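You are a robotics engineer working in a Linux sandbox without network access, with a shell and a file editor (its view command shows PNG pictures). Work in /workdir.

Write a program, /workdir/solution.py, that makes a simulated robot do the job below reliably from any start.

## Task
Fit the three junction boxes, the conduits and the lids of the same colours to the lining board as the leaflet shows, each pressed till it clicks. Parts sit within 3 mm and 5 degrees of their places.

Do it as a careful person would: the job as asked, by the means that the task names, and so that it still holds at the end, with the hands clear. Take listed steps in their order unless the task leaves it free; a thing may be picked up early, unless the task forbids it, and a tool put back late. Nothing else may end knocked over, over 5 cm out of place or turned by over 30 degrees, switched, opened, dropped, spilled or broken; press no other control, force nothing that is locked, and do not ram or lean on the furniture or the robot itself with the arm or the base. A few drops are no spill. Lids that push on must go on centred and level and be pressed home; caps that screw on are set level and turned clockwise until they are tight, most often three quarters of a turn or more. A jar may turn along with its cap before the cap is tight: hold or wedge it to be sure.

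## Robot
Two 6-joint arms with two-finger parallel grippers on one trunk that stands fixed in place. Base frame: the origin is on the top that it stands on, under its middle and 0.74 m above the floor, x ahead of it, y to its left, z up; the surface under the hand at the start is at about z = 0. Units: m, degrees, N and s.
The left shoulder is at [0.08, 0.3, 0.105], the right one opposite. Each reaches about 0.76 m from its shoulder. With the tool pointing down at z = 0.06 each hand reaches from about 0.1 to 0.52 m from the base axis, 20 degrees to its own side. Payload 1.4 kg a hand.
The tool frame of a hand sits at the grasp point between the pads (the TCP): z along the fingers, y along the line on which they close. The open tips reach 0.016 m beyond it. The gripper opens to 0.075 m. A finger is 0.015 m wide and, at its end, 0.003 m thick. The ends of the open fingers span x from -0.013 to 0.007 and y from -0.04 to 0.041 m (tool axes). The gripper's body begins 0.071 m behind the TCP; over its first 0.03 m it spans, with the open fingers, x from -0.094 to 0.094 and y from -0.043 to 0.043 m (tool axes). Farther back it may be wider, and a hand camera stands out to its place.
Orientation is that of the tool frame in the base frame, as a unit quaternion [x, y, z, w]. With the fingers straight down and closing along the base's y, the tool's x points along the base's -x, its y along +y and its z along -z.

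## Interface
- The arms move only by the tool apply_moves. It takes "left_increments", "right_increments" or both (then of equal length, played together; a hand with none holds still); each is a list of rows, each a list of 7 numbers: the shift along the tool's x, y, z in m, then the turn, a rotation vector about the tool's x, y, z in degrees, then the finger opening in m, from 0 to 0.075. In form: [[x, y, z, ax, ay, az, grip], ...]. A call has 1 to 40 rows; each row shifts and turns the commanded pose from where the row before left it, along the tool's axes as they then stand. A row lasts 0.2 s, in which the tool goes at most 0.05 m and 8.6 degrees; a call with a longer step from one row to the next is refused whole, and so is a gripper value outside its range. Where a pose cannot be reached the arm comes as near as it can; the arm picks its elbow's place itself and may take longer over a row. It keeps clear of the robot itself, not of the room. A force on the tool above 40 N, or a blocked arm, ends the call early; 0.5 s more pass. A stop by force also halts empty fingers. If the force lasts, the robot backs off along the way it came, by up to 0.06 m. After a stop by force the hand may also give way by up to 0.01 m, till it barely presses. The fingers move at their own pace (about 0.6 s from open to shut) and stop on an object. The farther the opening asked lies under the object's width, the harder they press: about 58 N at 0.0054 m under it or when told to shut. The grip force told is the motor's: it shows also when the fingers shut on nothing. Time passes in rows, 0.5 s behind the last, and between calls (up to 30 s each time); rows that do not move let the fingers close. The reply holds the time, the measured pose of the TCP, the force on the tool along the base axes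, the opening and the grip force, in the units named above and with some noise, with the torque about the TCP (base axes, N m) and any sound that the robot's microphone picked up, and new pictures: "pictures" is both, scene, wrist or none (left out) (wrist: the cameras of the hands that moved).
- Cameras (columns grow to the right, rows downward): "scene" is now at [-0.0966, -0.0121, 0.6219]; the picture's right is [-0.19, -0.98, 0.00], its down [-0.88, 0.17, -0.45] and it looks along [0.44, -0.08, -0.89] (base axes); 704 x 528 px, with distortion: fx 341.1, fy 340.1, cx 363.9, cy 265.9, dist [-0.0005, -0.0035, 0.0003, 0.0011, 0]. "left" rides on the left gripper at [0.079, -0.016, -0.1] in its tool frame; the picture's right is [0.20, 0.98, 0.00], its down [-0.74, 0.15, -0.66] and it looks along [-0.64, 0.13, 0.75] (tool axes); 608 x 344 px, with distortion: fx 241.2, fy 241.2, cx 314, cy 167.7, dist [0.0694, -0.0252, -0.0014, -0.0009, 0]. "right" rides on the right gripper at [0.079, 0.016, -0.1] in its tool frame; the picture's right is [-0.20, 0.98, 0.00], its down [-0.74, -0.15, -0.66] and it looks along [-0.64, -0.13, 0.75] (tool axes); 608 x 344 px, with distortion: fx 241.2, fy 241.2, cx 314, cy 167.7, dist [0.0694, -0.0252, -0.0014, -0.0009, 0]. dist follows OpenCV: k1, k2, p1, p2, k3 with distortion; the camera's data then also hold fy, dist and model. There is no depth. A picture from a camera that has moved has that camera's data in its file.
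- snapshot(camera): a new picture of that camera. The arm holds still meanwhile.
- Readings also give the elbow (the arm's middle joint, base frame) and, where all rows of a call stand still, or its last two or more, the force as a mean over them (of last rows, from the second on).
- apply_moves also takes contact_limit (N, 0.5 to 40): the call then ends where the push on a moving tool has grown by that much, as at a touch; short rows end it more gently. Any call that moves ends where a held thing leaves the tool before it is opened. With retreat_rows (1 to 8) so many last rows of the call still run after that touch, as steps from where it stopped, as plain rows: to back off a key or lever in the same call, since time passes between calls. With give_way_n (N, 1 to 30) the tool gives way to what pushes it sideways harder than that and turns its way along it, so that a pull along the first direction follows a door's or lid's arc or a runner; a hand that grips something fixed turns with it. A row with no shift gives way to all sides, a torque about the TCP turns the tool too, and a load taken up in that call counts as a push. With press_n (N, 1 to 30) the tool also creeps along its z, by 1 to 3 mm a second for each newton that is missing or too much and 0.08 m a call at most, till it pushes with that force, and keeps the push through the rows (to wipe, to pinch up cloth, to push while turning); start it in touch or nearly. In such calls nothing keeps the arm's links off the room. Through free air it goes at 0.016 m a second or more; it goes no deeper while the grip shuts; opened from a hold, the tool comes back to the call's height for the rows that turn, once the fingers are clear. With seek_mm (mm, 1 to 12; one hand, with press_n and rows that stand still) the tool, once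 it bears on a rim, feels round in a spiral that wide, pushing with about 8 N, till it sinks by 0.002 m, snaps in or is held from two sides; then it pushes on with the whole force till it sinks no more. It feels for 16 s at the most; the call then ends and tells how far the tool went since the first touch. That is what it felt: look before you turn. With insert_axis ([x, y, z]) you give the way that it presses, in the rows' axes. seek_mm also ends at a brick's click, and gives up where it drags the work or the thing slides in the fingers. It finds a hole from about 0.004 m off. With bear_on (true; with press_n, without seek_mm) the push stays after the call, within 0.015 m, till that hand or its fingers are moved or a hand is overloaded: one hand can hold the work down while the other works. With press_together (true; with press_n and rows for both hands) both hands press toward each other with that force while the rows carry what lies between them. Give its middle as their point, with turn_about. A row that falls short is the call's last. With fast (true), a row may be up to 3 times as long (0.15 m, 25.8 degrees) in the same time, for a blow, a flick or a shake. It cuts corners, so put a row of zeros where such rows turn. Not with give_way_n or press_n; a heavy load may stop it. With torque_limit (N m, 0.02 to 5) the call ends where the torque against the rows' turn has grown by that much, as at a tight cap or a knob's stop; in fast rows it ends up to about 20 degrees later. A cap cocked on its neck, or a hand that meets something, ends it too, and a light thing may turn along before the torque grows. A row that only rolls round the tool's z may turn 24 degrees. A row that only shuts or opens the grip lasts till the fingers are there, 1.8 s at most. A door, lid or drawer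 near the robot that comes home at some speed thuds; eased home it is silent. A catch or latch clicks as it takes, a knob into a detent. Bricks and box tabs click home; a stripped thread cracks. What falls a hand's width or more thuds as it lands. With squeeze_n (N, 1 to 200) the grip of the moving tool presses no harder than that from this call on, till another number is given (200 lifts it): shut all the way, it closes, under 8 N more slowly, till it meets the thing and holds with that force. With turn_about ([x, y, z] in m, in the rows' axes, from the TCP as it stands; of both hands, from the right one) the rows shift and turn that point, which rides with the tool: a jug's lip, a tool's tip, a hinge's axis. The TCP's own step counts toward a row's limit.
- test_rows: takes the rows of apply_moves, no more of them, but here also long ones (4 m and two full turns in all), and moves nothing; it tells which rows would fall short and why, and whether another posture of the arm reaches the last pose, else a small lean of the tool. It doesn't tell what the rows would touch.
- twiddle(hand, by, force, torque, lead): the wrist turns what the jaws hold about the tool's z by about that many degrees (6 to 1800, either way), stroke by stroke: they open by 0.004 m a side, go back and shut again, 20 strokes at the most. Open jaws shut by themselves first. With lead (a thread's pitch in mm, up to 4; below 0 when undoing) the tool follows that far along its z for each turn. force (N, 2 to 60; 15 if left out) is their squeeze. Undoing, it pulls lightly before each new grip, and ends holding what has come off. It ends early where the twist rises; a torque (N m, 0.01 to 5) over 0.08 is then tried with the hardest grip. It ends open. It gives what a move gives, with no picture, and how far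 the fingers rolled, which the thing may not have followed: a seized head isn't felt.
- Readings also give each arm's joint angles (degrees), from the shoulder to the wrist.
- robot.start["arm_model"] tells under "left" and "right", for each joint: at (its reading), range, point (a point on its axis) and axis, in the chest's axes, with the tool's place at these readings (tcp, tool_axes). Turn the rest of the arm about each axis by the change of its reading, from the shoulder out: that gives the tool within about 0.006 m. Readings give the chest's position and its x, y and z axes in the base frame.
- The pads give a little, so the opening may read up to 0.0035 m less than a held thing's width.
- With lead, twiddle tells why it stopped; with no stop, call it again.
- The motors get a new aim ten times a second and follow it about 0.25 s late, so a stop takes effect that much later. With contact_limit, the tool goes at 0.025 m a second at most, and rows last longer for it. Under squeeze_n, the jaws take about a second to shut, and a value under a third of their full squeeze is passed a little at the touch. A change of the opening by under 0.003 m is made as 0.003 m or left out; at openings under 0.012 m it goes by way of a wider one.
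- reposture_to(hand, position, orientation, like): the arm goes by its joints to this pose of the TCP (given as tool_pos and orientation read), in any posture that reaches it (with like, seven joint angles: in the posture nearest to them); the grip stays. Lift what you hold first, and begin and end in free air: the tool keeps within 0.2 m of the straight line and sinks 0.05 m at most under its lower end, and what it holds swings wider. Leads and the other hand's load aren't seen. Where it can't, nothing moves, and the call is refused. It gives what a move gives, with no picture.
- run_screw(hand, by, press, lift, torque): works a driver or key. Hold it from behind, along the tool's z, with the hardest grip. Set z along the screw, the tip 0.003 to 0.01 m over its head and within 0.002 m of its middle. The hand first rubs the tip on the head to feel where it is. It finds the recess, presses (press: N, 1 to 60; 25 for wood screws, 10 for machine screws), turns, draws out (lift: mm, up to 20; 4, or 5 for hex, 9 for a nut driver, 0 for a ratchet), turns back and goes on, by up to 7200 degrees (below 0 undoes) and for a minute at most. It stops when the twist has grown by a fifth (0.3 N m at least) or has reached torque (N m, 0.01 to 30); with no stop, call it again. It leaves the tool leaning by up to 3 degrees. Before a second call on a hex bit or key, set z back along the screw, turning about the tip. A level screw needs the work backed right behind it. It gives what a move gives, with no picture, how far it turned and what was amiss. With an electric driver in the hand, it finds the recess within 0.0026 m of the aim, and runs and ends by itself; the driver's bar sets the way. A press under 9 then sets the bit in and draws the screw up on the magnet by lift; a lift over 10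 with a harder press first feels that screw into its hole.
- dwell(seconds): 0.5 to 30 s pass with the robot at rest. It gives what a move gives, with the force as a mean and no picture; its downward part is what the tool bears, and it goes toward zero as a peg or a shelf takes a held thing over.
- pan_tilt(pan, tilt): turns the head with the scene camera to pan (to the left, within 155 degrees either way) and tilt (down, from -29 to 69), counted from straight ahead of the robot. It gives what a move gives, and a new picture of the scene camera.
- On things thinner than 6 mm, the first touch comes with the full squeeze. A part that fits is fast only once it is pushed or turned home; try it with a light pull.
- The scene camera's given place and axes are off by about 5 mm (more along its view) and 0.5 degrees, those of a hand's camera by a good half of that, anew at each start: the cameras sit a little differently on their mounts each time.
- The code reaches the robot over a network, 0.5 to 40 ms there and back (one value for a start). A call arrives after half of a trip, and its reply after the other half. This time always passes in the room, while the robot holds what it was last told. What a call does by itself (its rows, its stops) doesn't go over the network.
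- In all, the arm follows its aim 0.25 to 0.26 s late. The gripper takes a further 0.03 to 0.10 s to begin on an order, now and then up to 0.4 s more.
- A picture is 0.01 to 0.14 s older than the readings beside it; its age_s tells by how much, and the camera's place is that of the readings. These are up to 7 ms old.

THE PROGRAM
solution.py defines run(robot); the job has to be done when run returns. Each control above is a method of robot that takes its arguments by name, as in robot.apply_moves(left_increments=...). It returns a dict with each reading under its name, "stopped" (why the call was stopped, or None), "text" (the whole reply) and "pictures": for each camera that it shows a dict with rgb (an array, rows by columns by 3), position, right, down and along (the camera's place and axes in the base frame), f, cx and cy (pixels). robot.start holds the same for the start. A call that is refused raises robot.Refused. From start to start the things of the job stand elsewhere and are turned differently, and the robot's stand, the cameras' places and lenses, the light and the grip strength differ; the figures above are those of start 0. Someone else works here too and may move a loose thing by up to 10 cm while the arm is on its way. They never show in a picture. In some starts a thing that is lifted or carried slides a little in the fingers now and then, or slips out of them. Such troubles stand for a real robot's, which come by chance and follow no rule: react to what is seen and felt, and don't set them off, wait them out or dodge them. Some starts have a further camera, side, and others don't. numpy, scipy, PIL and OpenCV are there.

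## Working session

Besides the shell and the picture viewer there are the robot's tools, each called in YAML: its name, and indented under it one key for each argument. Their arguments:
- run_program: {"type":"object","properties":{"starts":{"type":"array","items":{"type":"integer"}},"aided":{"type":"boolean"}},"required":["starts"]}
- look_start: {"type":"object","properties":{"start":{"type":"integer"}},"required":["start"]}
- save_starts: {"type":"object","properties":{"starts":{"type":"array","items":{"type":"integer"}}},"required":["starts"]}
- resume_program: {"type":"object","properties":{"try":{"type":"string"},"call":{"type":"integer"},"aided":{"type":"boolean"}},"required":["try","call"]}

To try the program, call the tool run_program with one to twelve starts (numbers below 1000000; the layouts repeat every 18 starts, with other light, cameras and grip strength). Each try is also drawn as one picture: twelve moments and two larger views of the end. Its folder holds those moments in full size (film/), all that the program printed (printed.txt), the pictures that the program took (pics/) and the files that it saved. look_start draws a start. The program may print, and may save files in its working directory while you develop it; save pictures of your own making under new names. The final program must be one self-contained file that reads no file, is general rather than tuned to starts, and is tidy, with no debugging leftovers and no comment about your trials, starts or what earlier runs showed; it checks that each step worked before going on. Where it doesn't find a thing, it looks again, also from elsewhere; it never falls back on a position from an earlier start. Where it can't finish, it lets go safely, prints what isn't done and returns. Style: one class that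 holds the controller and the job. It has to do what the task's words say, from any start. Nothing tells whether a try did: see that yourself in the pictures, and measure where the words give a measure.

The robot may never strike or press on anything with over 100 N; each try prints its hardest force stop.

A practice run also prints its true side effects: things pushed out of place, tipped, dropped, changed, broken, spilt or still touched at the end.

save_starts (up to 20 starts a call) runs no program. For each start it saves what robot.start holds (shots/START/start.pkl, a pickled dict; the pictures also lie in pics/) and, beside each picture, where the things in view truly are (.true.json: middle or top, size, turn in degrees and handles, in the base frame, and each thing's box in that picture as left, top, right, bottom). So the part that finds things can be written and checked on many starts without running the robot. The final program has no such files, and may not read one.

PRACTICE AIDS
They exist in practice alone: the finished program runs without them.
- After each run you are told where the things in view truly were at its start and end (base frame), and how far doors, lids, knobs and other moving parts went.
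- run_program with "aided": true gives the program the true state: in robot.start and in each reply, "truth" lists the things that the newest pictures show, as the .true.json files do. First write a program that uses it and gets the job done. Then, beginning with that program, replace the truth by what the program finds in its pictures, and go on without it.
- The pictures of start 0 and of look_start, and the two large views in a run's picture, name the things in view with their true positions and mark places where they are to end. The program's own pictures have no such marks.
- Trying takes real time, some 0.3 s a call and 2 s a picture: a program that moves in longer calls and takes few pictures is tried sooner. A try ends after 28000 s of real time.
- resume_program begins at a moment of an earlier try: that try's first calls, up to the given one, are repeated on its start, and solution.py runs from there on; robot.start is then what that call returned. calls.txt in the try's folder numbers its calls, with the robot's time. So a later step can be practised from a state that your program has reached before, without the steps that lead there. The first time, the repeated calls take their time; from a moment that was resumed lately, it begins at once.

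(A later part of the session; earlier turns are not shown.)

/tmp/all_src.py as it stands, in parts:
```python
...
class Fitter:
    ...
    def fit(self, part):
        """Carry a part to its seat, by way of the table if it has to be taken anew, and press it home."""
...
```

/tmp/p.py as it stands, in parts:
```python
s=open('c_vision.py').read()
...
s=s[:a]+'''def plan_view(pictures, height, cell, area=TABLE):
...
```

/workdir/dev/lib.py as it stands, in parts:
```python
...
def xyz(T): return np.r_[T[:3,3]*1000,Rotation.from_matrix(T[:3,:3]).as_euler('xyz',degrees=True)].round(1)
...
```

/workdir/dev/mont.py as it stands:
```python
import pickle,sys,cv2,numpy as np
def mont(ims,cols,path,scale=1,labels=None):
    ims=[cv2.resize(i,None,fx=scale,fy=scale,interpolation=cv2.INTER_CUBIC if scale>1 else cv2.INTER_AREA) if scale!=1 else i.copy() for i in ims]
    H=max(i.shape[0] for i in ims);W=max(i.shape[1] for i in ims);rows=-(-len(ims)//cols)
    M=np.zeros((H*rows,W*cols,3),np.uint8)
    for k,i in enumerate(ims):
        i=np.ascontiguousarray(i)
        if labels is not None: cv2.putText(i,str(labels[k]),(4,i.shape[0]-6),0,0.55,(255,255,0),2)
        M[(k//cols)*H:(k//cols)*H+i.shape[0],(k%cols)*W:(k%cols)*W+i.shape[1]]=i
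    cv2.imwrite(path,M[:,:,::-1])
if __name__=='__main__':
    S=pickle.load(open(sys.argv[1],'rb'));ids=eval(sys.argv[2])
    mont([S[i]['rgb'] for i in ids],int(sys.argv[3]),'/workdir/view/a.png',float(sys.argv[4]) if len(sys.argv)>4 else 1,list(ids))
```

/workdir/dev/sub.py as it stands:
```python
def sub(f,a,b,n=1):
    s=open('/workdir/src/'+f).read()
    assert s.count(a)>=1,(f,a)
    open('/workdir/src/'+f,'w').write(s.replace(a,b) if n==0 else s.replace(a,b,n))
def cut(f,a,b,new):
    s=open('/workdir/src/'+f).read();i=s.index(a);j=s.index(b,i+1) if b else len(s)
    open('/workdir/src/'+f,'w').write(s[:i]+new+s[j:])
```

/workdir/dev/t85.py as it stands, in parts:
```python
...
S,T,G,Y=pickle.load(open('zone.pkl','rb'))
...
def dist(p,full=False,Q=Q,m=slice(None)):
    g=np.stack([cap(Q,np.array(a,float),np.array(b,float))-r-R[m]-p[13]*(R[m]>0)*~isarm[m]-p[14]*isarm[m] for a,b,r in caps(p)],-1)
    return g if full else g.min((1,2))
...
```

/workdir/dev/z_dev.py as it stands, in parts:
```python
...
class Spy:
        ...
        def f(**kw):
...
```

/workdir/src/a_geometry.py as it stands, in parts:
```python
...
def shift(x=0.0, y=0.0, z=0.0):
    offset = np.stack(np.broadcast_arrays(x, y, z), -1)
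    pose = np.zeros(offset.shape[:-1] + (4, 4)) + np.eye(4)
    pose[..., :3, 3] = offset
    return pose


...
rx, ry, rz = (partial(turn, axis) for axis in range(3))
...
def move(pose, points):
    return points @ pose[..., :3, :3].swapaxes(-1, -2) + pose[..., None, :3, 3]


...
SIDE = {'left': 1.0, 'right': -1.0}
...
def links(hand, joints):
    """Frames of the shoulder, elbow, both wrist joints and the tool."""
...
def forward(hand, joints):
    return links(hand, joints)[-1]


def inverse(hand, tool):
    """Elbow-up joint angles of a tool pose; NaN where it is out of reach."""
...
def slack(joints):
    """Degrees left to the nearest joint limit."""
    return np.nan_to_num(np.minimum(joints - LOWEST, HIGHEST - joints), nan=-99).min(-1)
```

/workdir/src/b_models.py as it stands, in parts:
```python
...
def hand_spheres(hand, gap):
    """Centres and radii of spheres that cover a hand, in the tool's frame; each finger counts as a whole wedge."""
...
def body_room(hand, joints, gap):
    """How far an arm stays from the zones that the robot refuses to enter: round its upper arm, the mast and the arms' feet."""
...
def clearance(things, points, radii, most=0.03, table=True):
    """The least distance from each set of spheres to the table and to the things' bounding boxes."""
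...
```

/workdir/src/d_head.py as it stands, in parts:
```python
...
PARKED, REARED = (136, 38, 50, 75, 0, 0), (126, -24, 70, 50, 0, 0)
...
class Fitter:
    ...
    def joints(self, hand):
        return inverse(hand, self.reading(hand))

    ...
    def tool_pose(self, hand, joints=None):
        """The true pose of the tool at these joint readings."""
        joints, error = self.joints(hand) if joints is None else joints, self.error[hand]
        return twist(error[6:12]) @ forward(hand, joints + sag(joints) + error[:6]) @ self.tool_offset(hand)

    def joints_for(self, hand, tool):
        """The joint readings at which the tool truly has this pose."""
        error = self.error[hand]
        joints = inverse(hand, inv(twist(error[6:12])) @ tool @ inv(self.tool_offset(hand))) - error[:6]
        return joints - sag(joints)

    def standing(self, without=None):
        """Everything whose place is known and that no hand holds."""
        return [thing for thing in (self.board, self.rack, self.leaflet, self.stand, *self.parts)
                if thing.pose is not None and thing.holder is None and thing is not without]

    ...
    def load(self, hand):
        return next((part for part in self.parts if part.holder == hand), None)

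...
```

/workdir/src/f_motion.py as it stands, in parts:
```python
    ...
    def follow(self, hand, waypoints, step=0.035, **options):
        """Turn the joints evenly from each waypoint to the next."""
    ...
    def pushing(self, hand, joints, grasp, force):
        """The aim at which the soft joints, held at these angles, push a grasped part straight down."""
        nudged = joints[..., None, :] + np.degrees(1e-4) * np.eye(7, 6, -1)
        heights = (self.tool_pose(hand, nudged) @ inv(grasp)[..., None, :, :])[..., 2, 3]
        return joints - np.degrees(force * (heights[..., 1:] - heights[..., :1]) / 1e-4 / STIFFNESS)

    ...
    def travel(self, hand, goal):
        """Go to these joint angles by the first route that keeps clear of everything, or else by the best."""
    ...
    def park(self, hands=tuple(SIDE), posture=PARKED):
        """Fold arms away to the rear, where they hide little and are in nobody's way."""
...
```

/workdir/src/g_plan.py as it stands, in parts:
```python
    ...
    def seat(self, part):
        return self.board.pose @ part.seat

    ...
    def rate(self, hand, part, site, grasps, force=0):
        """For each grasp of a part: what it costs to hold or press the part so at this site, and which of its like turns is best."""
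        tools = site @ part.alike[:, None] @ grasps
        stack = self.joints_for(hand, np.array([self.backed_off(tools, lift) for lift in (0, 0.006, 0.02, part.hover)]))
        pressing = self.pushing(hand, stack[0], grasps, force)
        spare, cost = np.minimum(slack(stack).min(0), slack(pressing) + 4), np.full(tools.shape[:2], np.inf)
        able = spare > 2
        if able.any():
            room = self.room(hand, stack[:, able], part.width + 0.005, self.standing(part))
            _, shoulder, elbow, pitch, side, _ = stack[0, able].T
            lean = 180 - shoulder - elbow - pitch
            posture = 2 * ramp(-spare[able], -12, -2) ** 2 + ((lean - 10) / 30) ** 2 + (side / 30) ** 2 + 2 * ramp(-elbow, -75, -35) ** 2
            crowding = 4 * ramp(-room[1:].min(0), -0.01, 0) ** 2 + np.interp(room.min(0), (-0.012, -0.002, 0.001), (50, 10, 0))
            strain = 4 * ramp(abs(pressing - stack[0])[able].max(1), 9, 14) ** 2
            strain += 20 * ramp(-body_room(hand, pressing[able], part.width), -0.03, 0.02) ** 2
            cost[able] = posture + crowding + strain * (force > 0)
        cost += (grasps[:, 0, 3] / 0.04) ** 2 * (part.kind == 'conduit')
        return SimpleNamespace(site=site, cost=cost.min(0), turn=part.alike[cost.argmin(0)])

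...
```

```bash
cd /workdir/dev && cat > t88.py <<'E'
from lib import *
class Fake:
    def __init__(s,n): s.start=pickle.load(open(f'../shots/{n%18}/start.pkl','rb'))
class Kin(Fitter):
    """perfect kinematic execution"""
    def setq(s,h,T):
        s.reply=dict(s.reply);s.reply[h+'_tool_pos']=T[:3,3];s.reply[h+'_orientation']=Rotation.from_matrix(T[:3,:3]).as_quat();s.aim[h]=T
    def play(s,h,poses,**k):
        q=inverse(h,np.array(poses));L=s.load(h);g=L.width if L else s.opening[h]
        if s.opening[h]==0: g=s.cur.width
        s.reply=dict(s.reply);s.reply[h+'_finger_gap']=g-0.001*(s.opening[h]==0);s.reply[h+'_force']=[0,0,0]
        b=body_room(h,q,g).min();sp=hand_spheres(h,g)
        c=clearance(s.standing(s.cur),move(s.tool_pose(h,q),sp[:,:3]),sp[:,3],table=False).min()
        s.worst.append((b,c,sys._getframe(2).f_code.co_name+'<'+sys._getframe(3).f_code.co_name));s.setq(h,poses[-1]);return True
    def settle(s,h,T): s.follow(h,[s.joints_for(h,T)])
    def take_picture(s,c): return None
    def sight(s,*a,**k): return True
    def sight_load(s,*a): return True
    def insert(s,h,p,seat):
        s.travel(h,s.joints_for(h,shift(z=0.05)@seat@p.grasp));p.holder=None;p.pose=seat;s.opening[h]=0.07
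    def check(s,*a): pass
def world(n):
    F=Kin(Fake(n));W=pickle.load(open(f'/tmp/world{n}.pkl','rb'));F.worst=[];F.calibrated=set(SIDE)
    for t in [F.board,F.rack,F.leaflet]+F.parts:
        if t.name in W: t.pose,t.doubt=W[t.name]
    for h in SIDE: F.setq(h,forward(h,np.r_[136*SIDE[h],PARKED[1:]]));F.parked.add(h)
    return F
def displace(F,part,rng,near):
    for _ in range(300):
        a=rng.uniform(0,6.28);r=rng.uniform(0.04,0.1);T=shift(r*np.cos(a),r*np.sin(a))@part.pose
        if abs(T[2,3]-part.rest)>0.003: return False
        P=move(shift(z=0.002)@T,part.model.points[::5])
        if P[:,0].min()<-0.05 or P[:,0].max()>0.74 or clearance(F.standing(part),P,0,table=False)<0.008: continue
        if near and clearance([F.stand],P,0,0.2,table=False)>0.06: continue
        part.pose=T;return True
    return False
if __name__=='__main__':
  rng=np.random.default_rng(int(sys.argv[2]));near=int(sys.argv[3])
  for n in eval(sys.argv[1]):
    for i in range(9):
        F=world(n);part=F.cur=F.parts[i]
        for p in F.parts[:i]: p.pose=F.seat(p)
        if part.pose is None or not displace(F,part,rng,near): continue
        at=xyz(part.pose)[[0,1,5]]
        try: F.fit(part);F.park();e='ok'
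        except Setback as x: e='FAIL '+str(x)
        b=min(F.worst or [(1,1,'')]);c=min(F.worst or [(1,1,'')],key=lambda w:w[1])
        print(n%18,part.name,at,e,' '.join('%s%.1f'%(p.hand[0],p.cost) for p in part.plans),'| body %.0f %s | things %.0f %s'%(b[0]*1000,b[2],c[1]*1000,c[2]),flush=True)
E
(OMP_NUM_THREADS=1 timeout 560 python3 t88.py 'range(18,36)' 0 1 > /tmp/a.txt 2>&1 & OMP_NUM_THREADS=1 timeout 560 python3 t88.py 'range(35,17,-1)' 1 1 > /tmp/b.txt 2>&1; wait); cat /tmp/a.txt /tmp/b.txt
```

```text
0 medium conduit [262.3 401.2   0. ] ok l0.2 l-1.3 | body 18 travel<approach | things 30 travel<approach
0 blue lid [ 163.8 -359.3   10.9] ok r1.9 r0.4 | body 11 glide<reach | things 20 travel<approach
1 orange box [ 196.  -338.8  -69.7] ok r0.9 r-0.6 | body 16 glide<reach | things 16 glide<reach
1 orange lid [ 191.  -402.6   70. ] ok r0.3 r-1.2 | body 25 glide<reach | things 30 travel<approach
1 blue lid [ 140.6 -476.    50.2] ok r0.3 r-1.2 | body 53 travel<insert | things 30 travel<approach
2 orange box [ 155.9 -343.1  -88.4] ok r5.6 r4.1 l0.1 l-1.4 | body 4 travel<approach | things -2 let_go<set_down
2 blue lid [  80.8 -125.8   -0.3] ok r0.1 r-1.4 | body 28 glide<reach | things 30 travel<approach
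3 green box [ 162.  -257.1  139.5] ok r4.2 r2.7 r0.4 r-1.1 | body 5 glide<reach | things 7 glide<let_go
3 short conduit [212.1 243.3   6. ] ok l1.8 l0.3 | body 4 glide<reach | things 14 glide<reach
3 green lid [ 129.8 -430.7   71.1] ok r0.3 r-1.2 | body 10 glide<reach | things 26 glide<reach
4 long conduit [261.4 235.4  21. ] FAIL a pose is out of reach l4.1 l2.6 | body 34 travel<approach | things 15 glide<reach
4 blue lid [  88.3 -490.6   61.1] ok r0.3 r-1.2 | body 42 glide<reach | things 30 travel<approach
5 orange box [ 95.8 -45.1 172.9] ok l0.3 l-1.2 | body 14 glide<reach | things 3 glide<reach
5 blue lid [ 153.7 -248.3   60.5] ok r3.3 r1.8 | body 4 glide<reach | things 15 travel<approach
6 green box [111.3  26.5 -94.4] ok l0.3 l-1.2 | body 22 glide<reach | things 18 glide<reach
6 blue lid [ 188.1 -212.5   41.9] ok r0.2 r-1.3 | body 10 pick_up<fit | things 30 travel<approach
6 green lid [76.8 77.  79.6] ok l0.2 l-1.3 | body 29 travel<approach | things 18 glide<reach
7 orange box [127.3  20.4 157.1] ok l0.3 l-1.2 | body 21 glide<reach | things 19 glide<reach
8 blue box [ 197.8 -366.8  -55.2] ok r1.2 r-0.3 | body 7 glide<reach | things 27 travel<insert
8 green box [ 145.2 -170.2 -134.8] ok l1.9 l0.4 | body 40 glide<reach | things -4 glide<reach
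9 green box [ 191.7 -312.5  -82.5] ok r2.5 r1.0 | body 1 glide<reach | things 17 glide<reach
9 short conduit [183.3 331.4 165. ] ok l7.2 l5.7 r0.1 r-1.4 | body 4 glide<reach | things 12 glide<reach
9 blue lid [ 192.8 -312.2   59.4] ok r0.8 r-0.7 | body 4 glide<reach | things 19 glide<reach
9 green lid [ 108.2 -451.7   30. ] ok r0.3 r-1.2 | body 17 reach<pick_up | things 26 glide<reach
10 green box [  84.2 -109.    82.7] ok l1.9 l0.4 r0.4 r-1.1 | body 7 glide<reach | things 6 glide<reach
10 short conduit [144.7 406.7 153. ] ok l1.2 l-0.3 | body 5 glide<reach | things 19 travel<approach
10 blue lid [ 144.4 -182.4   59.2] ok r0.1 r-1.4 | body 10 glide<reach | things 30 travel<approach
11 short conduit [176.2 242.7  21. ] ok l1.8 l0.3 r0.1 r-1.4 | body 10 glide<reach | things 8 glide<reach
11 green lid [ 111.6 -444.3   70. ] ok r0.2 r-1.3 | body 11 glide<reach | things 26 glide<reach
12 orange box [  -4.9 -108.5  -67.1] ok l2.9 l1.4 | body -1 glide<reach | things 14 glide<reach
12 orange lid [ 163.1 -282.9   72.7] ok l3.4 l1.9 | body 30 glide<reach | things 12 glide<reach
13 orange box [ 41.9 -89.4 -13.1] ok l0.1 l-1.4 | body 9 glide<reach | things 26 glide<reach
13 green box [ 174.3 -206.1   17.6] ok r2.0 r0.5 r0.3 r-1.2 | body 17 travel<approach | things 11 glide<reach
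13 green lid [ 173.1 -413.6   37.4] ok r0.2 r-1.3 | body 13 glide<reach | things 30 travel<approach
14 short conduit [200.8 352.9 173.1] ok l3.6 l2.1 r0.2 r-1.3 | body 7 glide<reach | things 2 let_go<set_down
14 blue lid [128.1 -12.8  29.3] ok r0.1 r-1.4 | body 50 glide<reach | things 30 travel<approach
14 green lid [  77.2 -101.2    1.1] ok r0.3 r-1.2 | body 43 travel<approach | things 30 travel<approach
15 orange box [ 120.2 -482.7  -39.8] ok r0.3 r-1.2 | body 8 glide<reach | things 28 travel<insert
16 green box [107.3 -87.   42.3] ok r0.4 r-1.1 | body 35 glide<reach | things 24 glide<reach
16 orange lid [ 188.3 -328.4   -0.4] ok r1.8 r0.3 l0.1 l-1.4 | body 14 glide<reach | things 23 let_go<set_down
16 blue lid [ 198.3 -263.1   59.9] ok r0.2 r-1.3 | body 10 glide<reach | things 30 travel<approach
17 blue box [  56.2 -459.1  -33.1] ok r0.4 r-1.1 | body 5 glide<reach | things 24 glide<reach
17 green box [ 159.9 -365.7  -69.6] ok r5.8 r4.3 r0.4 r-1.1 | body 0 glide<reach | things 15 glide<set_down
17 blue box [ 131.8 -418.3  -33.1] ok r2.4 r0.9 r0.4 r-1.1 | body 0 glide<reach | things 6 glide<reach
17 green box [ 176.5 -333.8  -69.6] ok r2.4 r0.9 | body 5 glide<reach | things 13 glide<reach
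17 short conduit [187.2 160.8 174. ] ok r2.4 r0.9 | body 38 glide<reach | things 16 glide<reach
17 long conduit [301.2 417.1   0. ] ok l0.5 l-1.0 | body 24 travel<approach | things 30 travel<approach
16 green box [110.  -62.2  42.3] ok r0.4 r-1.1 | body 23 glide<reach | things 16 glide<reach
16 orange lid [ 162.9 -329.5   -0.4] ok r3.8 r2.3 l0.1 l-1.4 | body 11 glide<reach | things 10 travel<approach
16 blue lid [ 190.2 -216.3   59.9] ok r0.2 r-1.3 | body 13 glide<reach | things 25 glide<reach
15 orange box [  93.7 -493.3  -39.8] ok r0.3 r-1.2 | body 21 glide<reach | things 28 travel<insert
14 short conduit [204.9 408.1 173.1] ok l0.1 l-1.4 | body 10 glide<reach | things 12 glide<reach
14 blue lid [94.5 25.6 29.3] ok r0.1 r-1.4 | body 17 glide<reach | things 14 glide<reach
14 green lid [  78.9 -129.2    1.1] ok r0.3 r-1.2 | body 20 pick_up<fit | things 30 travel<approach
13 orange box [ 166.3 -149.7  -13.1] ok l1.1 l-0.4 | body 41 glide<reach | things 19 glide<reach
13 green box [ 155.4 -207.4   17.6] ok r2.0 r0.5 r0.3 r-1.2 | body 9 glide<reach | things 18 glide<reach
13 green lid [ 133.5 -432.8   37.4] ok r0.3 r-1.2 | body 14 glide<reach | things 23 glide<reach
12 orange box [  12.9 -133.6  -67.1] ok l0.6 l-0.9 | body 9 glide<reach | things 29 glide<reach
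12 orange lid [ 190.6 -210.4   72.7] ok l1.0 l-0.5 | body 57 glide<reach | things 30 travel<approach
11 short conduit [182.8 241.   21. ] ok l1.7 l0.2 r0.1 r-1.4 | body 13 glide<reach | things 11 glide<reach
11 green lid [ 151.6 -285.1   70. ] ok l7.1 l5.6 r0.2 r-1.3 | body 10 glide<reach | things 4 reach<pick_up
10 green box [ 42.3 -96.4  82.7] ok l1.9 l0.4 r0.4 r-1.1 | body 6 glide<reach | things 6 glide<reach
10 short conduit [176.  387.9 153. ] ok l0.2 l-1.3 | body 14 glide<reach | things 20 glide<reach
10 blue lid [ 192.9 -356.7   59.2] ok r0.2 r-1.3 | body 15 glide<reach | things 30 travel<approach
9 green box [ 172.6 -201.8  -82.5] ok l1.9 l0.4 | body 28 glide<reach | things 10 glide<reach
9 short conduit [166.5 321.2 165. ] ok l17.1 l15.6 r0.1 r-1.4 | body 2 glide<reach | things 12 glide<reach
9 blue lid [ 200.  -340.4   59.4] ok r0.1 r-1.4 | body 18 glide<reach | things 25 glide<reach
9 green lid [ 163.7 -308.5   30. ] ok r4.1 r2.6 r0.2 r-1.3 | body 3 glide<reach | things 13 travel<approach
8 blue box [ 200.2 -336.5  -55.2] ok r0.3 r-1.2 | body 12 glide<reach | things 28 travel<insert
8 green box [  46.4 -131.1 -134.8] ok l1.0 l-0.5 | body 8 glide<reach | things 27 travel<insert
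7 orange box [115.3  17.2 157.1] ok l0.3 l-1.2 | body 11 glide<reach | things 9 glide<reach
6 green box [112.1 -26.6 -94.4] ok l0.3 l-1.2 | body 20 glide<reach | things 18 glide<reach
6 blue lid [  61.2 -125.6   41.9] ok l0.1 l-1.4 | body 13 glide<reach | things 26 glide<reach
6 green lid [ 61.6 140.8  79.6] ok l0.2 l-1.3 | body 9 glide<reach | things 30 travel<approach
5 orange box [132.3 -35.2 172.9] ok l0.3 l-1.2 | body 42 glide<reach | things 30 travel<approach
5 orange lid [ 197.6 -302.4   70.5] ok r1.8 r0.3 l0.2 l-1.3 | body 10 glide<reach | things 28 glide<set_down
5 blue lid [ 149.8 -202.8   60.5] ok l0.6 l-0.9 | body 24 glide<reach | things 12 glide<reach
4 long conduit [290.6 316.7  21. ] FAIL a pose is out of reach l4.0 l2.5 | body 24 travel<approach | things 27 travel<approach
4 blue lid [  58.4 -468.3   61.1] ok r0.3 r-1.2 | body 18 glide<reach | things 30 travel<approach
3 green box [ 198.8 -358.7  139.5] ok r2.0 r0.5 r0.4 r-1.1 | body 14 travel<approach | things 19 travel<approach
```

```bash
cd /workdir/dev && cat > t89.py <<'E'
from t88 import *
import traceback
F=world(22);part=F.cur=F.parts[5]
for p in F.parts[:5]: p.pose=F.seat(p)
part.pose=shift(0.2906,0.3167,0.01)@rz(21)
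try: F.fit(part)
except Setback: traceback.print_exc()
c=part.plans[-1];print(c.final,xyz(c.target),xyz(c.grasp),F.joints('left'),F.joints_for(c.hand,c.target@c.grasp),F.joints_for(c.hand,shift(z=0.05)@c.target@c.grasp))
E
OMP_NUM_THREADS=1 python3 t89.py 2>&1 | tail -12
```

```text
    try: F.fit(part)
         ~~~~~^^^^^^
  File "/tmp/all_src.py", line 1397, in fit
    self.insert(carry.hand, part, carry.target)
    ~~~~~~~~~~~^^^^^^^^^^^^^^^^^^^^^^^^^^^^^^^^
  File "/workdir/dev/t88.py", line 20, in insert
    s.travel(h,s.joints_for(h,shift(z=0.05)@seat@p.grasp));p.holder=None;p.pose=seat;s.opening[h]=0.07
    ~~~~~~~~^^^^^^^^^^^^^^^^^^^^^^^^^^^^^^^^^^^^^^^^^^^^^^
  File "/tmp/all_src.py", line 1078, in travel
    raise Setback('a pose is out of reach')
lib.Setback: a pose is out of reach
True [ 401.8 -169.2   63.5   30.    -0.   -89.8] [ 23.8   0.    9.1 180.   24.  180. ] [  3.8043 -13.9988 132.6807  36.7129   7.1304  15.7762] [-61.2339  54.5094  43.3818  44.5622  11.2876 -38.5088] [-61.1597      nan      nan      nan  11.2437 -38.5704]
```

```bash
cd /workdir/dev && python3 - <<'E'
from sub import *
sub('g_plan.py','''        pressing = self.pushing(hand, stack[0], grasps, force)
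        spare, cost = np.minimum(slack(stack).min(0), slack(pressing) + 4), np.full(tools.shape[:2], np.inf)
        able = spare > 2
''','''        pressing, lifted = self.pushing(hand, stack[0], grasps, force), self.joints_for(hand, shift(z=part.hover + 0.008) @ tools)
        spare = np.min([*slack(stack), slack(pressing) + 4, slack(lifted) + 4], 0)
        able, cost = spare > 2, np.full(spare.shape, np.inf)
''')
s=open('t88.py').read().replace("shift(z=0.05)@seat","shift(z=p.gate[2]+0.012)@seat");open('t88.py','w').write(s)
E
OMP_NUM_THREADS=1 python3 t89.py 2>&1 | tail -3
(OMP_NUM_THREADS=1 timeout 560 python3 t88.py 'range(18,36)' 2 0 > /tmp/a.txt 2>&1 & OMP_NUM_THREADS=1 timeout 560 python3 t88.py 'range(35,17,-1)' 3 0 > /tmp/b.txt 2>&1; wait); cat /tmp/a.txt /tmp/b.txt | wc -l; cat /tmp/a.txt /tmp/b.txt | awk '/FAIL|Error/ || /things -/ || /body -/'
```

```text
True [ 401.8 -169.2   63.5   30.    -0.   -89.8] [  9.2   0.    9.1 180.   24.  180. ] [-60.3892  52.2222  36.6041  53.5015  10.7946 -39.207 ] [-60.4626  49.5743  52.4581  40.2973  10.8306 -39.148 ] [-60.3872  52.5036  35.6118  54.2025  10.7858 -39.2104]
Still running in the background as job /tmp/bash_jobs.1000/38cf700eb9fd (pid 12251).
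```

```bash
cat /tmp/bash_jobs.1000/38cf700eb9fd/stdout | tail -40
```

```text
True [ 401.8 -169.2   63.5   30.    -0.   -89.8] [  9.2   0.    9.1 180.   24.  180. ] [-60.3892  52.2222  36.6041  53.5015  10.7946 -39.207 ] [-60.4626  49.5743  52.4581  40.2973  10.8306 -39.148 ] [-60.3872  52.5036  35.6118  54.2025  10.7858 -39.2104]
134
0 orange box [ 574.8 -346.7 -103. ] FAIL no hand can take it there  | body 1000  | things 1000 
0 blue lid [ 146.1 -350.1   10.9] ok r6.8 r5.3 r0.2 r-1.3 | body 1 glide<reach | things -2 travel<approach
4 short conduit [ 467.1 -194.4   93. ] ok r24.5 r23.0 | body 63 travel<insert | things -7 glide<reach
17 green box [ 153.2 -364.1  -69.6] ok r14.5 r13.0 r0.4 r-1.1 | body -2 glide<reach | things 4 ease<set_down
17 blue lid [ 692.4 -528.8   67.7] FAIL no hand can take it there  | body 1000  | things 1000 
13 short conduit [547.7 321.5   0. ] ok l9.2 l7.7 r0.1 r-1.4 | body 23 glide<set_down | things -0 glide<reach
```

```bash
cd /workdir/runs/035_start207; sed -n 40,90p calls.txt | tr '\n' ';'; ls pics | grep png | tr '\n' ' ' | cut -c1-1500; cat ../../dev/mont.py
```

```text
40 85.4 s snapshot;41 89.5 s apply_moves;42 94.5 s apply_moves;43 96.2 s apply_moves;44 97.9 s apply_moves;45 99.6 s apply_moves;46 101.3 s apply_moves;47 103.0 s apply_moves;48 104.7 s apply_moves;49 105.7 s apply_moves;50 106.6 s apply_moves;51 107.9 s apply_moves;52 109.6 s apply_moves;53 109.6 s snapshot;54 118.3 s apply_moves;55 118.3 s snapshot;56 128.9 s apply_moves;57 130.6 s apply_moves;58 130.6 s snapshot;59 133.8 s apply_moves;60 136.7 s apply_moves;61 139.6 s apply_moves;62 139.6 s snapshot;63 141.5 s apply_moves;64 142.8 s apply_moves;65 144.3 s apply_moves;66 154.8 s apply_moves;67 157.6 s apply_moves;68 158.9 s apply_moves;69 167.6 s apply_moves;70 170.5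 s apply_moves;71 173.4 s apply_moves;72 173.4 s snapshot;73 175.7 s apply_moves;74 176.6 s apply_moves;75 177.5 s apply_moves;76 178.4 s apply_moves;77 179.8 s apply_moves;78 181.5 s apply_moves;79 181.5 s snapshot;80 185.4 s apply_moves;81 189.8 s apply_moves;82 192.1 s apply_moves;83 193.5 s pan_tilt;84 194.5 s dwell;85 194.5 s snapshot;86 196.4 s pan_tilt;87 197.4 s dwell;88 197.4 s snapshot;89 198.9 s pan_tilt;90 199.9 s dwell;000_left.png 000_right.png 000_scene.png 009_scene.png 011_scene.png 012_scene.png 014_scene.png 015_scene.png 017_scene.png 021_right.png 023_right.png 026_right.png 028_right.png 031_right.png 033_right.png 040_right.png 044_right.png 049_right.png 066_right.png 069_right.png 073_right.png 078_right.png 091_right.png 099_right.png 104_scene.png 106_scene.png 107_scene.png 109_scene.png 110_scene.png 112_scene.png 116_right.png 122_scene.png 124_scene.png 125_scene.png 127_scene.png 128_scene.png 130_scene.png 134_right.png 136_right.png 139_right.png 147_right.png 155_right.png 157_right.png 159_right.png 164_right.png 169_right.png 173_right.png 187_right.png 189_right.png 196_left.png 199_left.png 201_left.png 203_left.png 205_left.png 209_left.png 215_left.png 219_left.png 235_left.png 238_left.png 241_left.png 244_left.png 251_left.png 259_left.png 266_right.png 268_right.png 272_right.png 277_right.png 281_right.png 291_right.png 298_left.png 300_left.png 304_left.png 311_left.png 314_left.png 326_left.png 329_left.png 331_left.png 335_left.png 340_left.png 343_left.png 354_left.png 360_right.png 362_right.png 364_right.png 370_right.png 374_right.png 385_right.png 388_right.png 390_right.png 393_right.png 398_right.png 401_right.png 414_right.png 416_right.png 418_right.png 421_right.png 426_right.png 430_right.png 433_right.png 445_right.png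 
import pickle,sys,cv2,numpy as np
def mont(ims,cols,path,scale=1,labels=None):
    ims=[cv2.resize(i,None,fx=scale,fy=scale,interpolation=cv2.INTER_CUBIC if scale>1 else cv2.INTER_AREA) if scale!=1 else i.copy() for i in ims]
    H=max(i.shape[0] for i in ims);W=max(i.shape[1] for i in ims);rows=-(-len(ims)//cols)
    M=np.zeros((H*rows,W*cols,3),np.uint8)
    for k,i in enumerate(ims):
        i=np.ascontiguousarray(i)
        if labels is not None: cv2.putText(i,str(labels[k]),(4,i.shape[0]-6),0,0.55,(255,255,0),2)
        M[(k//cols)*H:(k//cols)*H+i.shape[0],(k%cols)*W:(k%cols)*W+i.shape[1]]=i
    cv2.imwrite(path,M[:,:,::-1])
if __name__=='__main__':
    S=pickle.load(open(sys.argv[1],'rb'));ids=eval(sys.argv[2])
    mont([S[i]['rgb'] for i in ids],int(sys.argv[3]),'/workdir/view/a.png',float(sys.argv[4]) if len(sys.argv)>4 else 1,list(ids))
```

```bash
cd /workdir/dev && cat > pm.py <<'E'
import sys,cv2
from mont import mont
d='/workdir/runs/'+sys.argv[1]+'/pics/';n=sys.argv[2].split(',')
mont([cv2.imread(d+x+'.png')[:,:,::-1] for x in n],int(sys.argv[3]),'/workdir/view/a.png',float(sys.argv[4]),n)
E
python3 pm.py 035_start207 078_right,091_right,099_right,112_scene,116_right,130_scene 3 0.8
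```

```text
(no output)
```

View /workdir/view/a.png

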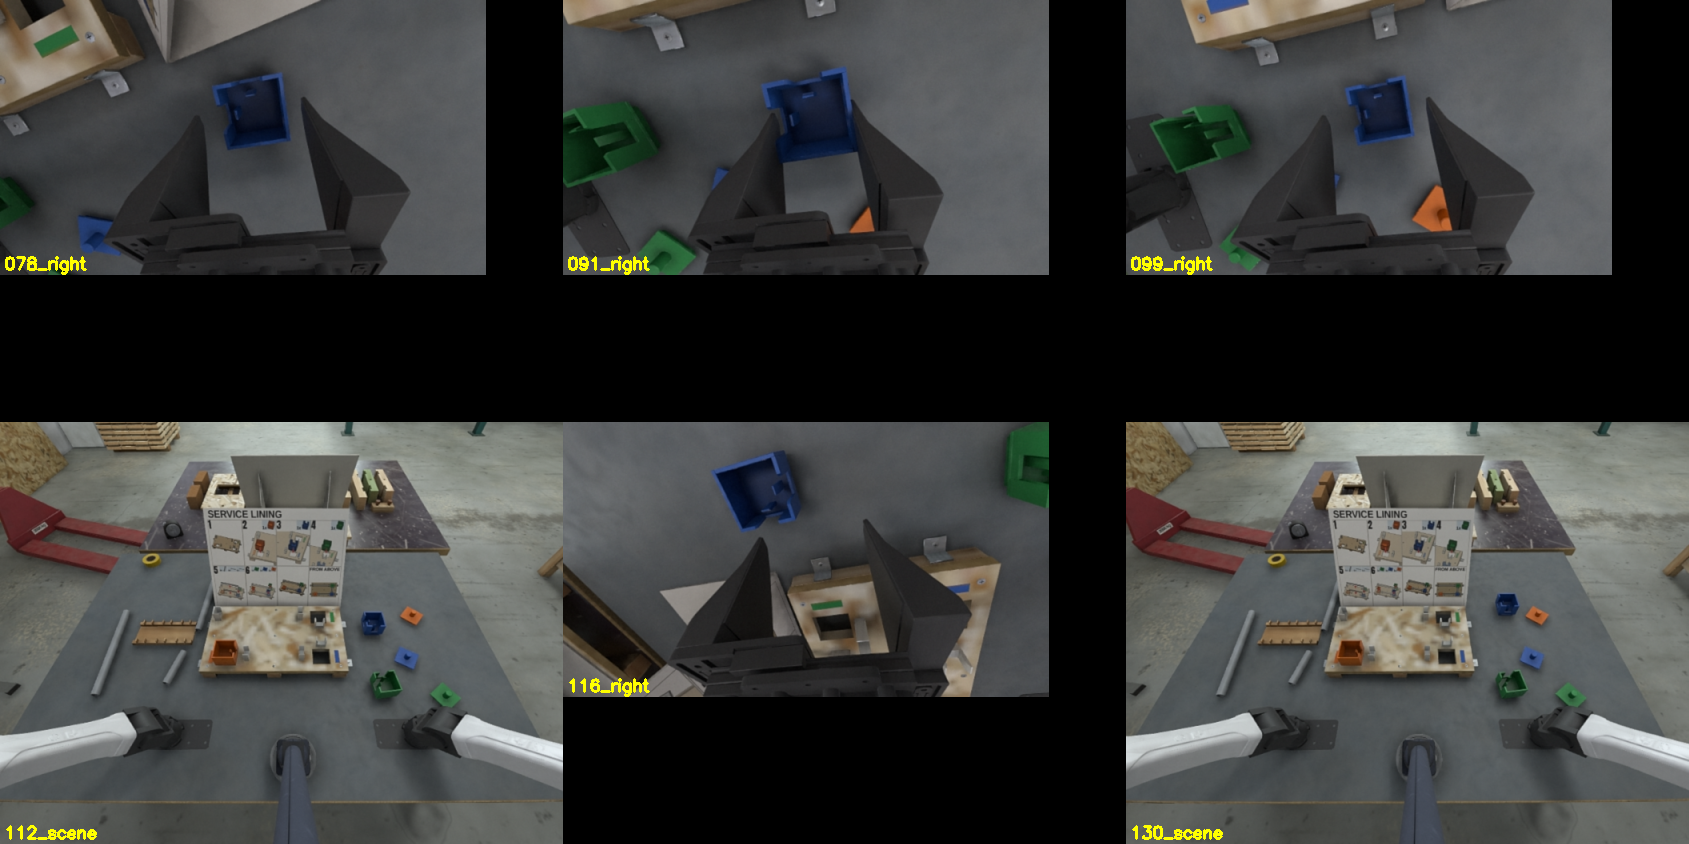

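```bash
cd /workdir && cat > solution.py <<'E'
def run(robot):
    print(robot.start['text'][:1500])
E
```

```text
(no output)
```

resume_program:
  try: "035_start207"
  call: 66

```text
start 207: the program ran to its end; ended at 155 s after 0 calls; force stops 0; side effects: sb box blue is still touched; picture: runs/041_start207/film.png
truly, at the start (base frame, m): junction box middle [0.325, -0.225, 0.027], turned 159.0 degrees; box lid middle [0.426, -0.39, 0.014], turned -41.0 degrees; junction box middle [0.531, -0.231, 0.027], turned -9.0 degrees; box lid middle [0.268, -0.33, 0.014], turned 59.0 degrees; junction box middle [0.175, -0.241, 0.027], turned -172.0 degrees; long conduit middle [0.301, 0.535, 0.01], turned -175.0 degrees; medium conduit middle [0.479, 0.289, 0.01], turned 178.0 degrees; short conduit middle [0.239, 0.331, 0.01], turned -104.0 degrees; leaflet middle [0.559, 0.047, 0.133], turned -91.0 degrees; insulating tape middle [0.71, 0.55, 0.01], turned -90.0 degrees
truly, at the end (base frame, m): junction box middle [0.255, 0.18, 0.056], turned -90.0 degrees; box lid middle [0.426, -0.39, 0.014], turned -41.0 degrees; junction box middle [0.133, -0.117, 0.086], turned -145.0 degrees; junction box middle [0.175, -0.241, 0.027], turned -172.0 degrees; box lid middle [0.152, -0.401, 0.014], turned -54.0 degrees; long conduit middle [0.301, 0.535, 0.01], turned -175.0 degrees; medium conduit middle [0.479, 0.289, 0.01], turned 178.0 degrees; short conduit middle [0.239, 0.331, 0.01], turned -104.0 degrees
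t: 154.8
left_tool_pos: [-0.2667, 0.6162, 0.1387]
left_orientation: [0.917, -0.369, -0.141, -0.056]
left_force: [0.6, 0.7, 0.0]
left_torque: [-0.01, 0.02, 0.0]
left_finger_gap: 0.075
left_grip_force: 0.0
left_joint angles: [-135.9, 37.8, 0.0, 50.4, 74.4, 90.1, 0.2]
left_elbow: [-0.0709, 0.4271, 0.3129]
right_tool_pos: [0.1528, -0.1361, 0.1138]
right_orientation: [0.886, -0.44, 0.142, 0.028]
right_force: [0.7, 2.3, -0.1]
right_torque: [0.09, 0.06, -0.05]
right_finger_gap: 0.055
right_grip_force: 50.6
right_joint angles: [82.4, -6.6, 0.0, 117.9, 77.2, 104.4, -43.6]
right_elbow: [0.059, -0.3101, 0.3669]
right joints allow a turn about the tool's z of: [180.0, -70.0]
chest position: [-0.0001, 0.0001, 0.105]
chest axes: [[1.0, 0.0, 0.0], [0.0, 1.0, 0.0], [0.0, 0.0, 1.0]]
head pan, tilt: [-0.1, 55.0]
```

resume_program:
  try: "035_start207"
  call: 67

```text
start 207: the program ran to its end; ended at 158 s after 0 calls; force stops 0; side effects: sb box blue is still touched; picture: runs/042_start207/film.png
truly, at the start (base frame, m): junction box middle [0.325, -0.225, 0.027], turned 159.0 degrees; box lid middle [0.426, -0.39, 0.014], turned -41.0 degrees; junction box middle [0.531, -0.231, 0.027], turned -9.0 degrees; box lid middle [0.268, -0.33, 0.014], turned 59.0 degrees; junction box middle [0.175, -0.241, 0.027], turned -172.0 degrees; long conduit middle [0.301, 0.535, 0.01], turned -175.0 degrees; medium conduit middle [0.479, 0.289, 0.01], turned 178.0 degrees; short conduit middle [0.239, 0.331, 0.01], turned -104.0 degrees; leaflet middle [0.559, 0.047, 0.133], turned -91.0 degrees; insulating tape middle [0.71, 0.55, 0.01], turned -90.0 degrees
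truly, at the end (base frame, m): junction box middle [0.255, 0.18, 0.056], turned -90.0 degrees; box lid middle [0.426, -0.39, 0.014], turned -41.0 degrees; junction box middle [0.115, -0.085, 0.089], turned -98.0 degrees; box lid middle [0.268, -0.33, 0.014], turned 59.0 degrees; junction box middle [0.175, -0.241, 0.027], turned -172.0 degrees; long conduit middle [0.301, 0.535, 0.01], turned -175.0 degrees; medium conduit middle [0.479, 0.289, 0.01], turned 178.0 degrees; short conduit middle [0.239, 0.331, 0.01], turned -104.0 degrees
t: 157.6
left_tool_pos: [-0.2668, 0.6161, 0.1387]
left_orientation: [0.917, -0.369, -0.141, -0.056]
left_force: [0.1, 1.2, 0.2]
left_torque: [-0.02, 0.02, 0.0]
left_finger_gap: 0.075
left_grip_force: 0.0
left_joint angles: [-135.9, 37.8, 0.0, 50.4, 74.4, 90.1, 0.2]
left_elbow: [-0.0709, 0.4271, 0.3139]
right_tool_pos: [0.1371, -0.1, 0.1154]
right_orientation: [0.978, -0.054, 0.199, -0.015]
right_force: [1.7, -1.7, -1.8]
right_torque: [0.11, 0.06, 0.0]
right_finger_gap: 0.055
right_grip_force: 50.6
right_joint angles: [97.8, -13.3, 0.0, 125.4, 70.6, 112.8, -75.3]
right_elbow: [0.066, -0.3401, 0.3619]
right joints allow a turn about the tool's z of: [210.0, -40.0]
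the right forearm leant on something, up to 38 N
chest position: [-0.0001, 0.0001, 0.105]
chest axes: [[1.0, 0.0, 0.0], [0.0, 1.0, 0.0], [0.0, 0.0, 1.0]]
head pan, tilt: [-0.1, 55.0]
hardest press of base, trunk or arm so far: 37 N
stops so far: 1
stopped in row 12 (right hand): the arm was blocked (forearm on the robot's body); the commanded pose is now the measured one
```

View /workdir/runs/042_start207/film.png

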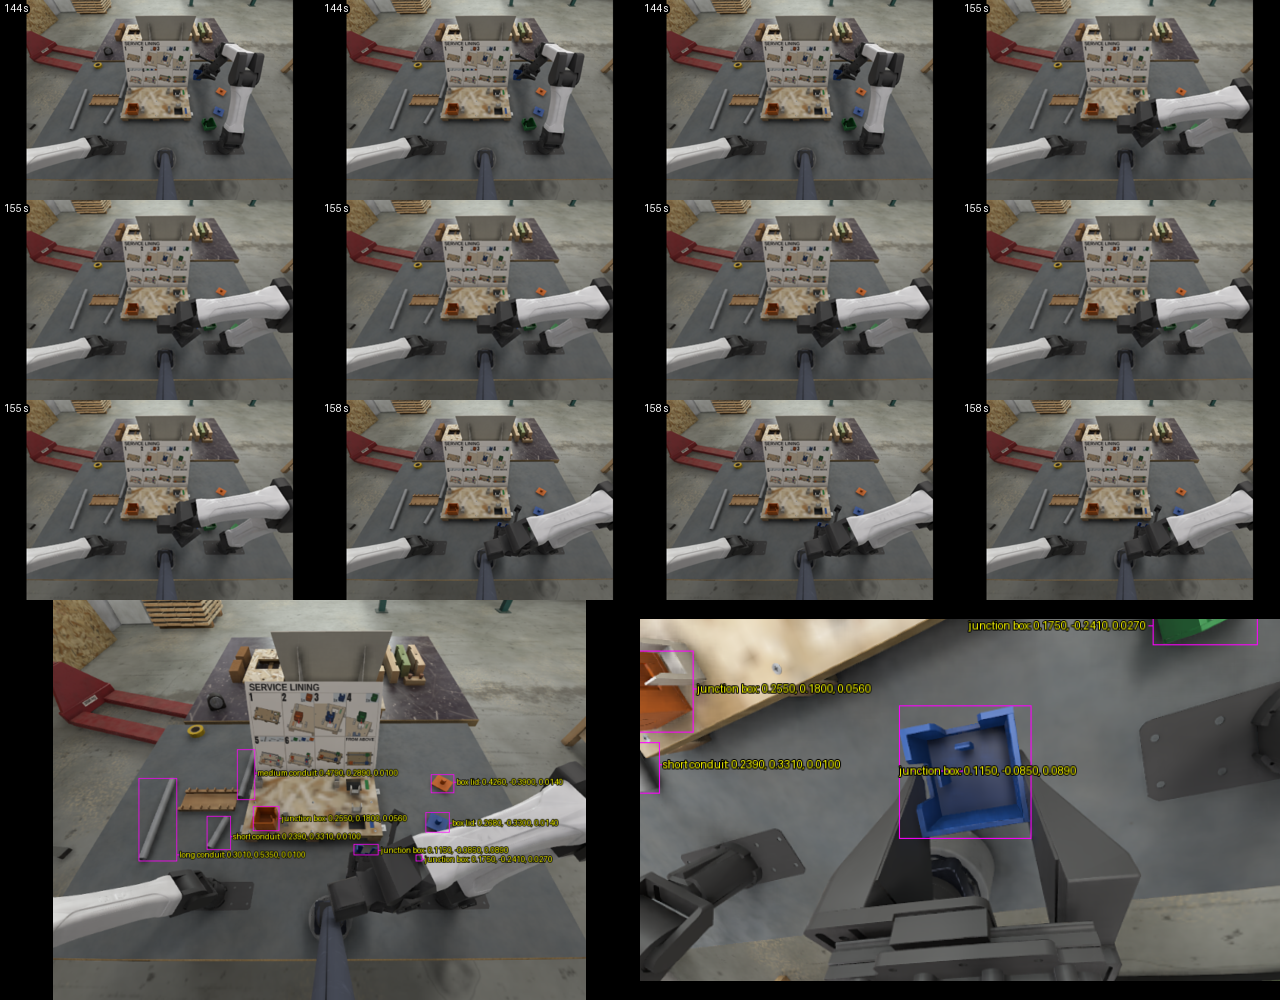

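```bash
cd /workdir/dev && cat > t90.py <<'E'
exec(open('t85.py').read().split('# keep the')[0])
p=np.array([35,-140,22,-5,25,55,58,225,34,41,58,133,35,-3,-6.])
d=dist(p)
def show(h,q):
    L=links(h,q);return ' '.join(str((1000*f[:3,3]*(1,-SIDE[h],1)).round(0)) for f in L[1:4])
print('contact',show('right',np.array([97.8,-13.3,125.4,70.6,22.8,-75.3])))
for i in np.argsort(-d*Y)[:30]: print(round(d[i]),S[i][2].round(0),show(S[i][0],S[i][2]))
E
OMP_NUM_THREADS=1 python3 t90.py; cd ..; grep -l "leant" runs/*/log.txt; grep -h "leant\|hardest press" runs/03*/log.txt | head
```

```text
contact [  66. -340.  362.] [ 32. -93. 325.] [ 32. -97. 251.]
49 [111.  -9. 127.  74.   7.  98.] [  69. -322.  365.] [-21. -94. 305.] [ -16. -107.  233.]
46 [115. -11. 127.  72.  -4. -87.] [  72. -326.  364.] [ -33. -103.  311.] [ -28. -113.  238.]
43 [123. -12. 112.  73.  18.  42.] [  79. -330.  363.] [ -57. -118.  379.] [ -61. -110.  306.]
42 [111. -13. 122.  73. -24. -68.] [  74. -337.  362.] [ -14. -102.  340.] [ -14. -104.  266.]
40 [107. -15. 127.  65. -22. -73.] [  74. -346.  360.] [   1. -107.  326.] [  -1. -102.  252.]
38 [115. -13. 121.  73.   5. -39.] [  76. -335.  362.] [ -28. -107.  341.] [ -27. -109.  267.]
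38 [117. -12. 123.  73.   0.  98.] [  75. -329.  364.] [ -39. -107.  330.] [ -36. -112.  257.]
37 [109. -14. 124.  68.  -3. -94.] [  75. -342.  361.] [  -8. -105.  336.] [  -9. -103.  262.]
34 [114. -11. 135.  56.  -3. -97.] [  73. -330.  364.] [ -22. -112.  279.] [ -22. -111.  205.]
32 [120. -12. 124.  60.   9. -35.] [  77. -329.  363.] [ -48. -113.  325.] [ -53. -105.  251.]
32 [117. -15. 130.  56.  13.  93.] [  82. -343.  360.] [ -31. -123.  312.] [ -37. -113.  239.]
31 [119. -14. 127.  61.   7.  99.] [  80. -336.  362.] [ -40. -119.  320.] [ -44. -113.  246.]
30 [108. -11. 129.  69. -12.  89.] [  69. -328.  364.] [ -7. -95. 302.] [  -4. -105.  229.]
29 [102. -11. 136.  55. -14.  93.] [  66. -329.  364.] [ 19. -99. 272.] [  19. -100.  198.]
29 [103. -13. 143.  41. -37.  52.] [  68. -336.  363.] [  18. -118.  247.] [  15. -108.  174.]
27 [-120.   -8.  115.   76.    0.  -53.] [  67. -313.  367.] [-57. -94. 352.] [-55. -98. 278.]
27 [113. -14. 115.  75.   7.  -4.] [  77. -340.  361.] [ -20. -108.  373.] [ -22. -103.  299.]
26 [105. -14. 133.  57.   6.  82.] [  71. -342.  361.] [   9. -107.  293.] [   7. -102.  220.]
26 [105.  -8. 115.  73. -30. 102.] [  65. -317.  366.] [ -0. -74. 355.] [ -0. -73. 281.]
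24 [ 99.  -1. 130.  61. -24. -80.] [  58. -286.  369.] [ 22. -61. 262.] [ 24. -73. 189.]
24 [ 96.   3. 131.  68.  24. -65.] [  57. -268.  369.] [ 35. -51. 243.] [ 38. -78. 174.]
23 [101. -10. 132.  54. -37. -50.] [  65. -326.  365.] [ 18. -90. 287.] [ 17. -85. 214.]
22 [ 99.  -4. 131.  67. -16.  58.] [  60. -299.  368.] [ 25. -69. 271.] [ 27. -86. 199.]
21 [109. -14. 137.  51.  -8.  58.] [  75. -343.  361.] [  -2. -116.  280.] [  -5. -108.  207.]
21 [-103.   -9.  118.   69.   17.  -26.] [  64. -320.  366.] [  9. -75. 340.] [  8. -74. 266.]
21 [115. -13. 131.  61.  -9. -65.] [  77. -336.  362.] [ -26. -115.  300.] [ -27. -113.  226.]
21 [134. -51. 142.  70.  -5. -79.] [ 189. -432.  272.] [  17. -256.  328.] [   0. -239.  258.]
20 [116. -15. 109.  73.  -7.  74.] [  80. -342.  361.] [ -29. -118.  402.] [ -36. -104.  330.]
20 [122.  -2. 111.  76.   4.  39.] [  55. -293.  369.] [-77. -79. 346.] [-74. -84. 272.]
19 [112. -15. 112.  73.   6. -22.] [  78. -345.  360.] [ -16. -112.  389.] [ -21. -101.  316.]
runs/029_start40/log.txt
```

```bash
cd /workdir; ls runs/042_start207/film; grep -n -B4 "leant" runs/029_start40/log.txt | cut -c1-300; python3 - <<'E'
import cv2,glob,numpy as np
a=cv2.imread(sorted(glob.glob('/workdir/runs/042_start207/film/*'))[-1]);b=cv2.imread(sorted(glob.glob('/workdir/runs/041_start207/film/*'))[-1])
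print(a.shape)
c=cv2.imread('/workdir/start0/pics/000_scene.png')
f=lambda x:cv2.resize((255*(x/255.)**0.6).astype(np.uint8),None,fx=2.6,fy=2.6,interpolation=cv2.INTER_CUBIC)
cv2.imwrite('/workdir/view/a.png',np.hstack([f(a[250:528,300:600]),f(b[250:528,300:600])]))
E
```

```text
00_144s.png
01_144s.png
02_144s.png
03_155s.png
04_155s.png
05_155s.png
06_155s.png
07_155s.png
08_155s.png
09_158s.png
10_158s.png
11_158s.png
113-  #120 reach True err [0.3 0.2 0.2] F [0.6, -1.1, 0.4]
114-  #121 fingers 0 0.0551 52.7
115-  #122 glide True err [-0.5  1.1 -5.4] 0.90 F [0.0, -1.4, -2.4]
116-  pic25 load True fit 0.76 17 in tool [ 0.3  0.1 -0.4  0.  -0.1  0. ]
117:   #126 apply_moves {}   {'the right forearm leant on something, up to 10 N': ''}
118:   #127 apply_moves {}   {'the right forearm leant on something, up to 13 N': ''}
119:   #128 apply_moves {}   {'the right forearm leant on something, up to 16 N': ''}
120-  settle 3 err [-0.9 -4.5  1.4] 0.91
121:   #129 apply_moves {}   {'the right forearm leant on something, up to 35 N': '', 'hardest press of base, trunk or arm so far': '35 N'}
122-  #129 glide True err [-2.4  5.3 10.9] 2.46 F [-0.7, -10.3, 8.0]
123:   #130 apply_moves {}   {'the right forearm leant on something, up to 36 N': '', 'hardest press of base, trunk or arm so far': '36 N'}
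124-  #130 fingers 0.074 0.074 0.2
125:   #131 apply_moves {}   {'the right forearm leant on something, up to 31 N': '', 'hardest press of base, trunk or arm so far': '36 N'}
(400, 640, 3)
```

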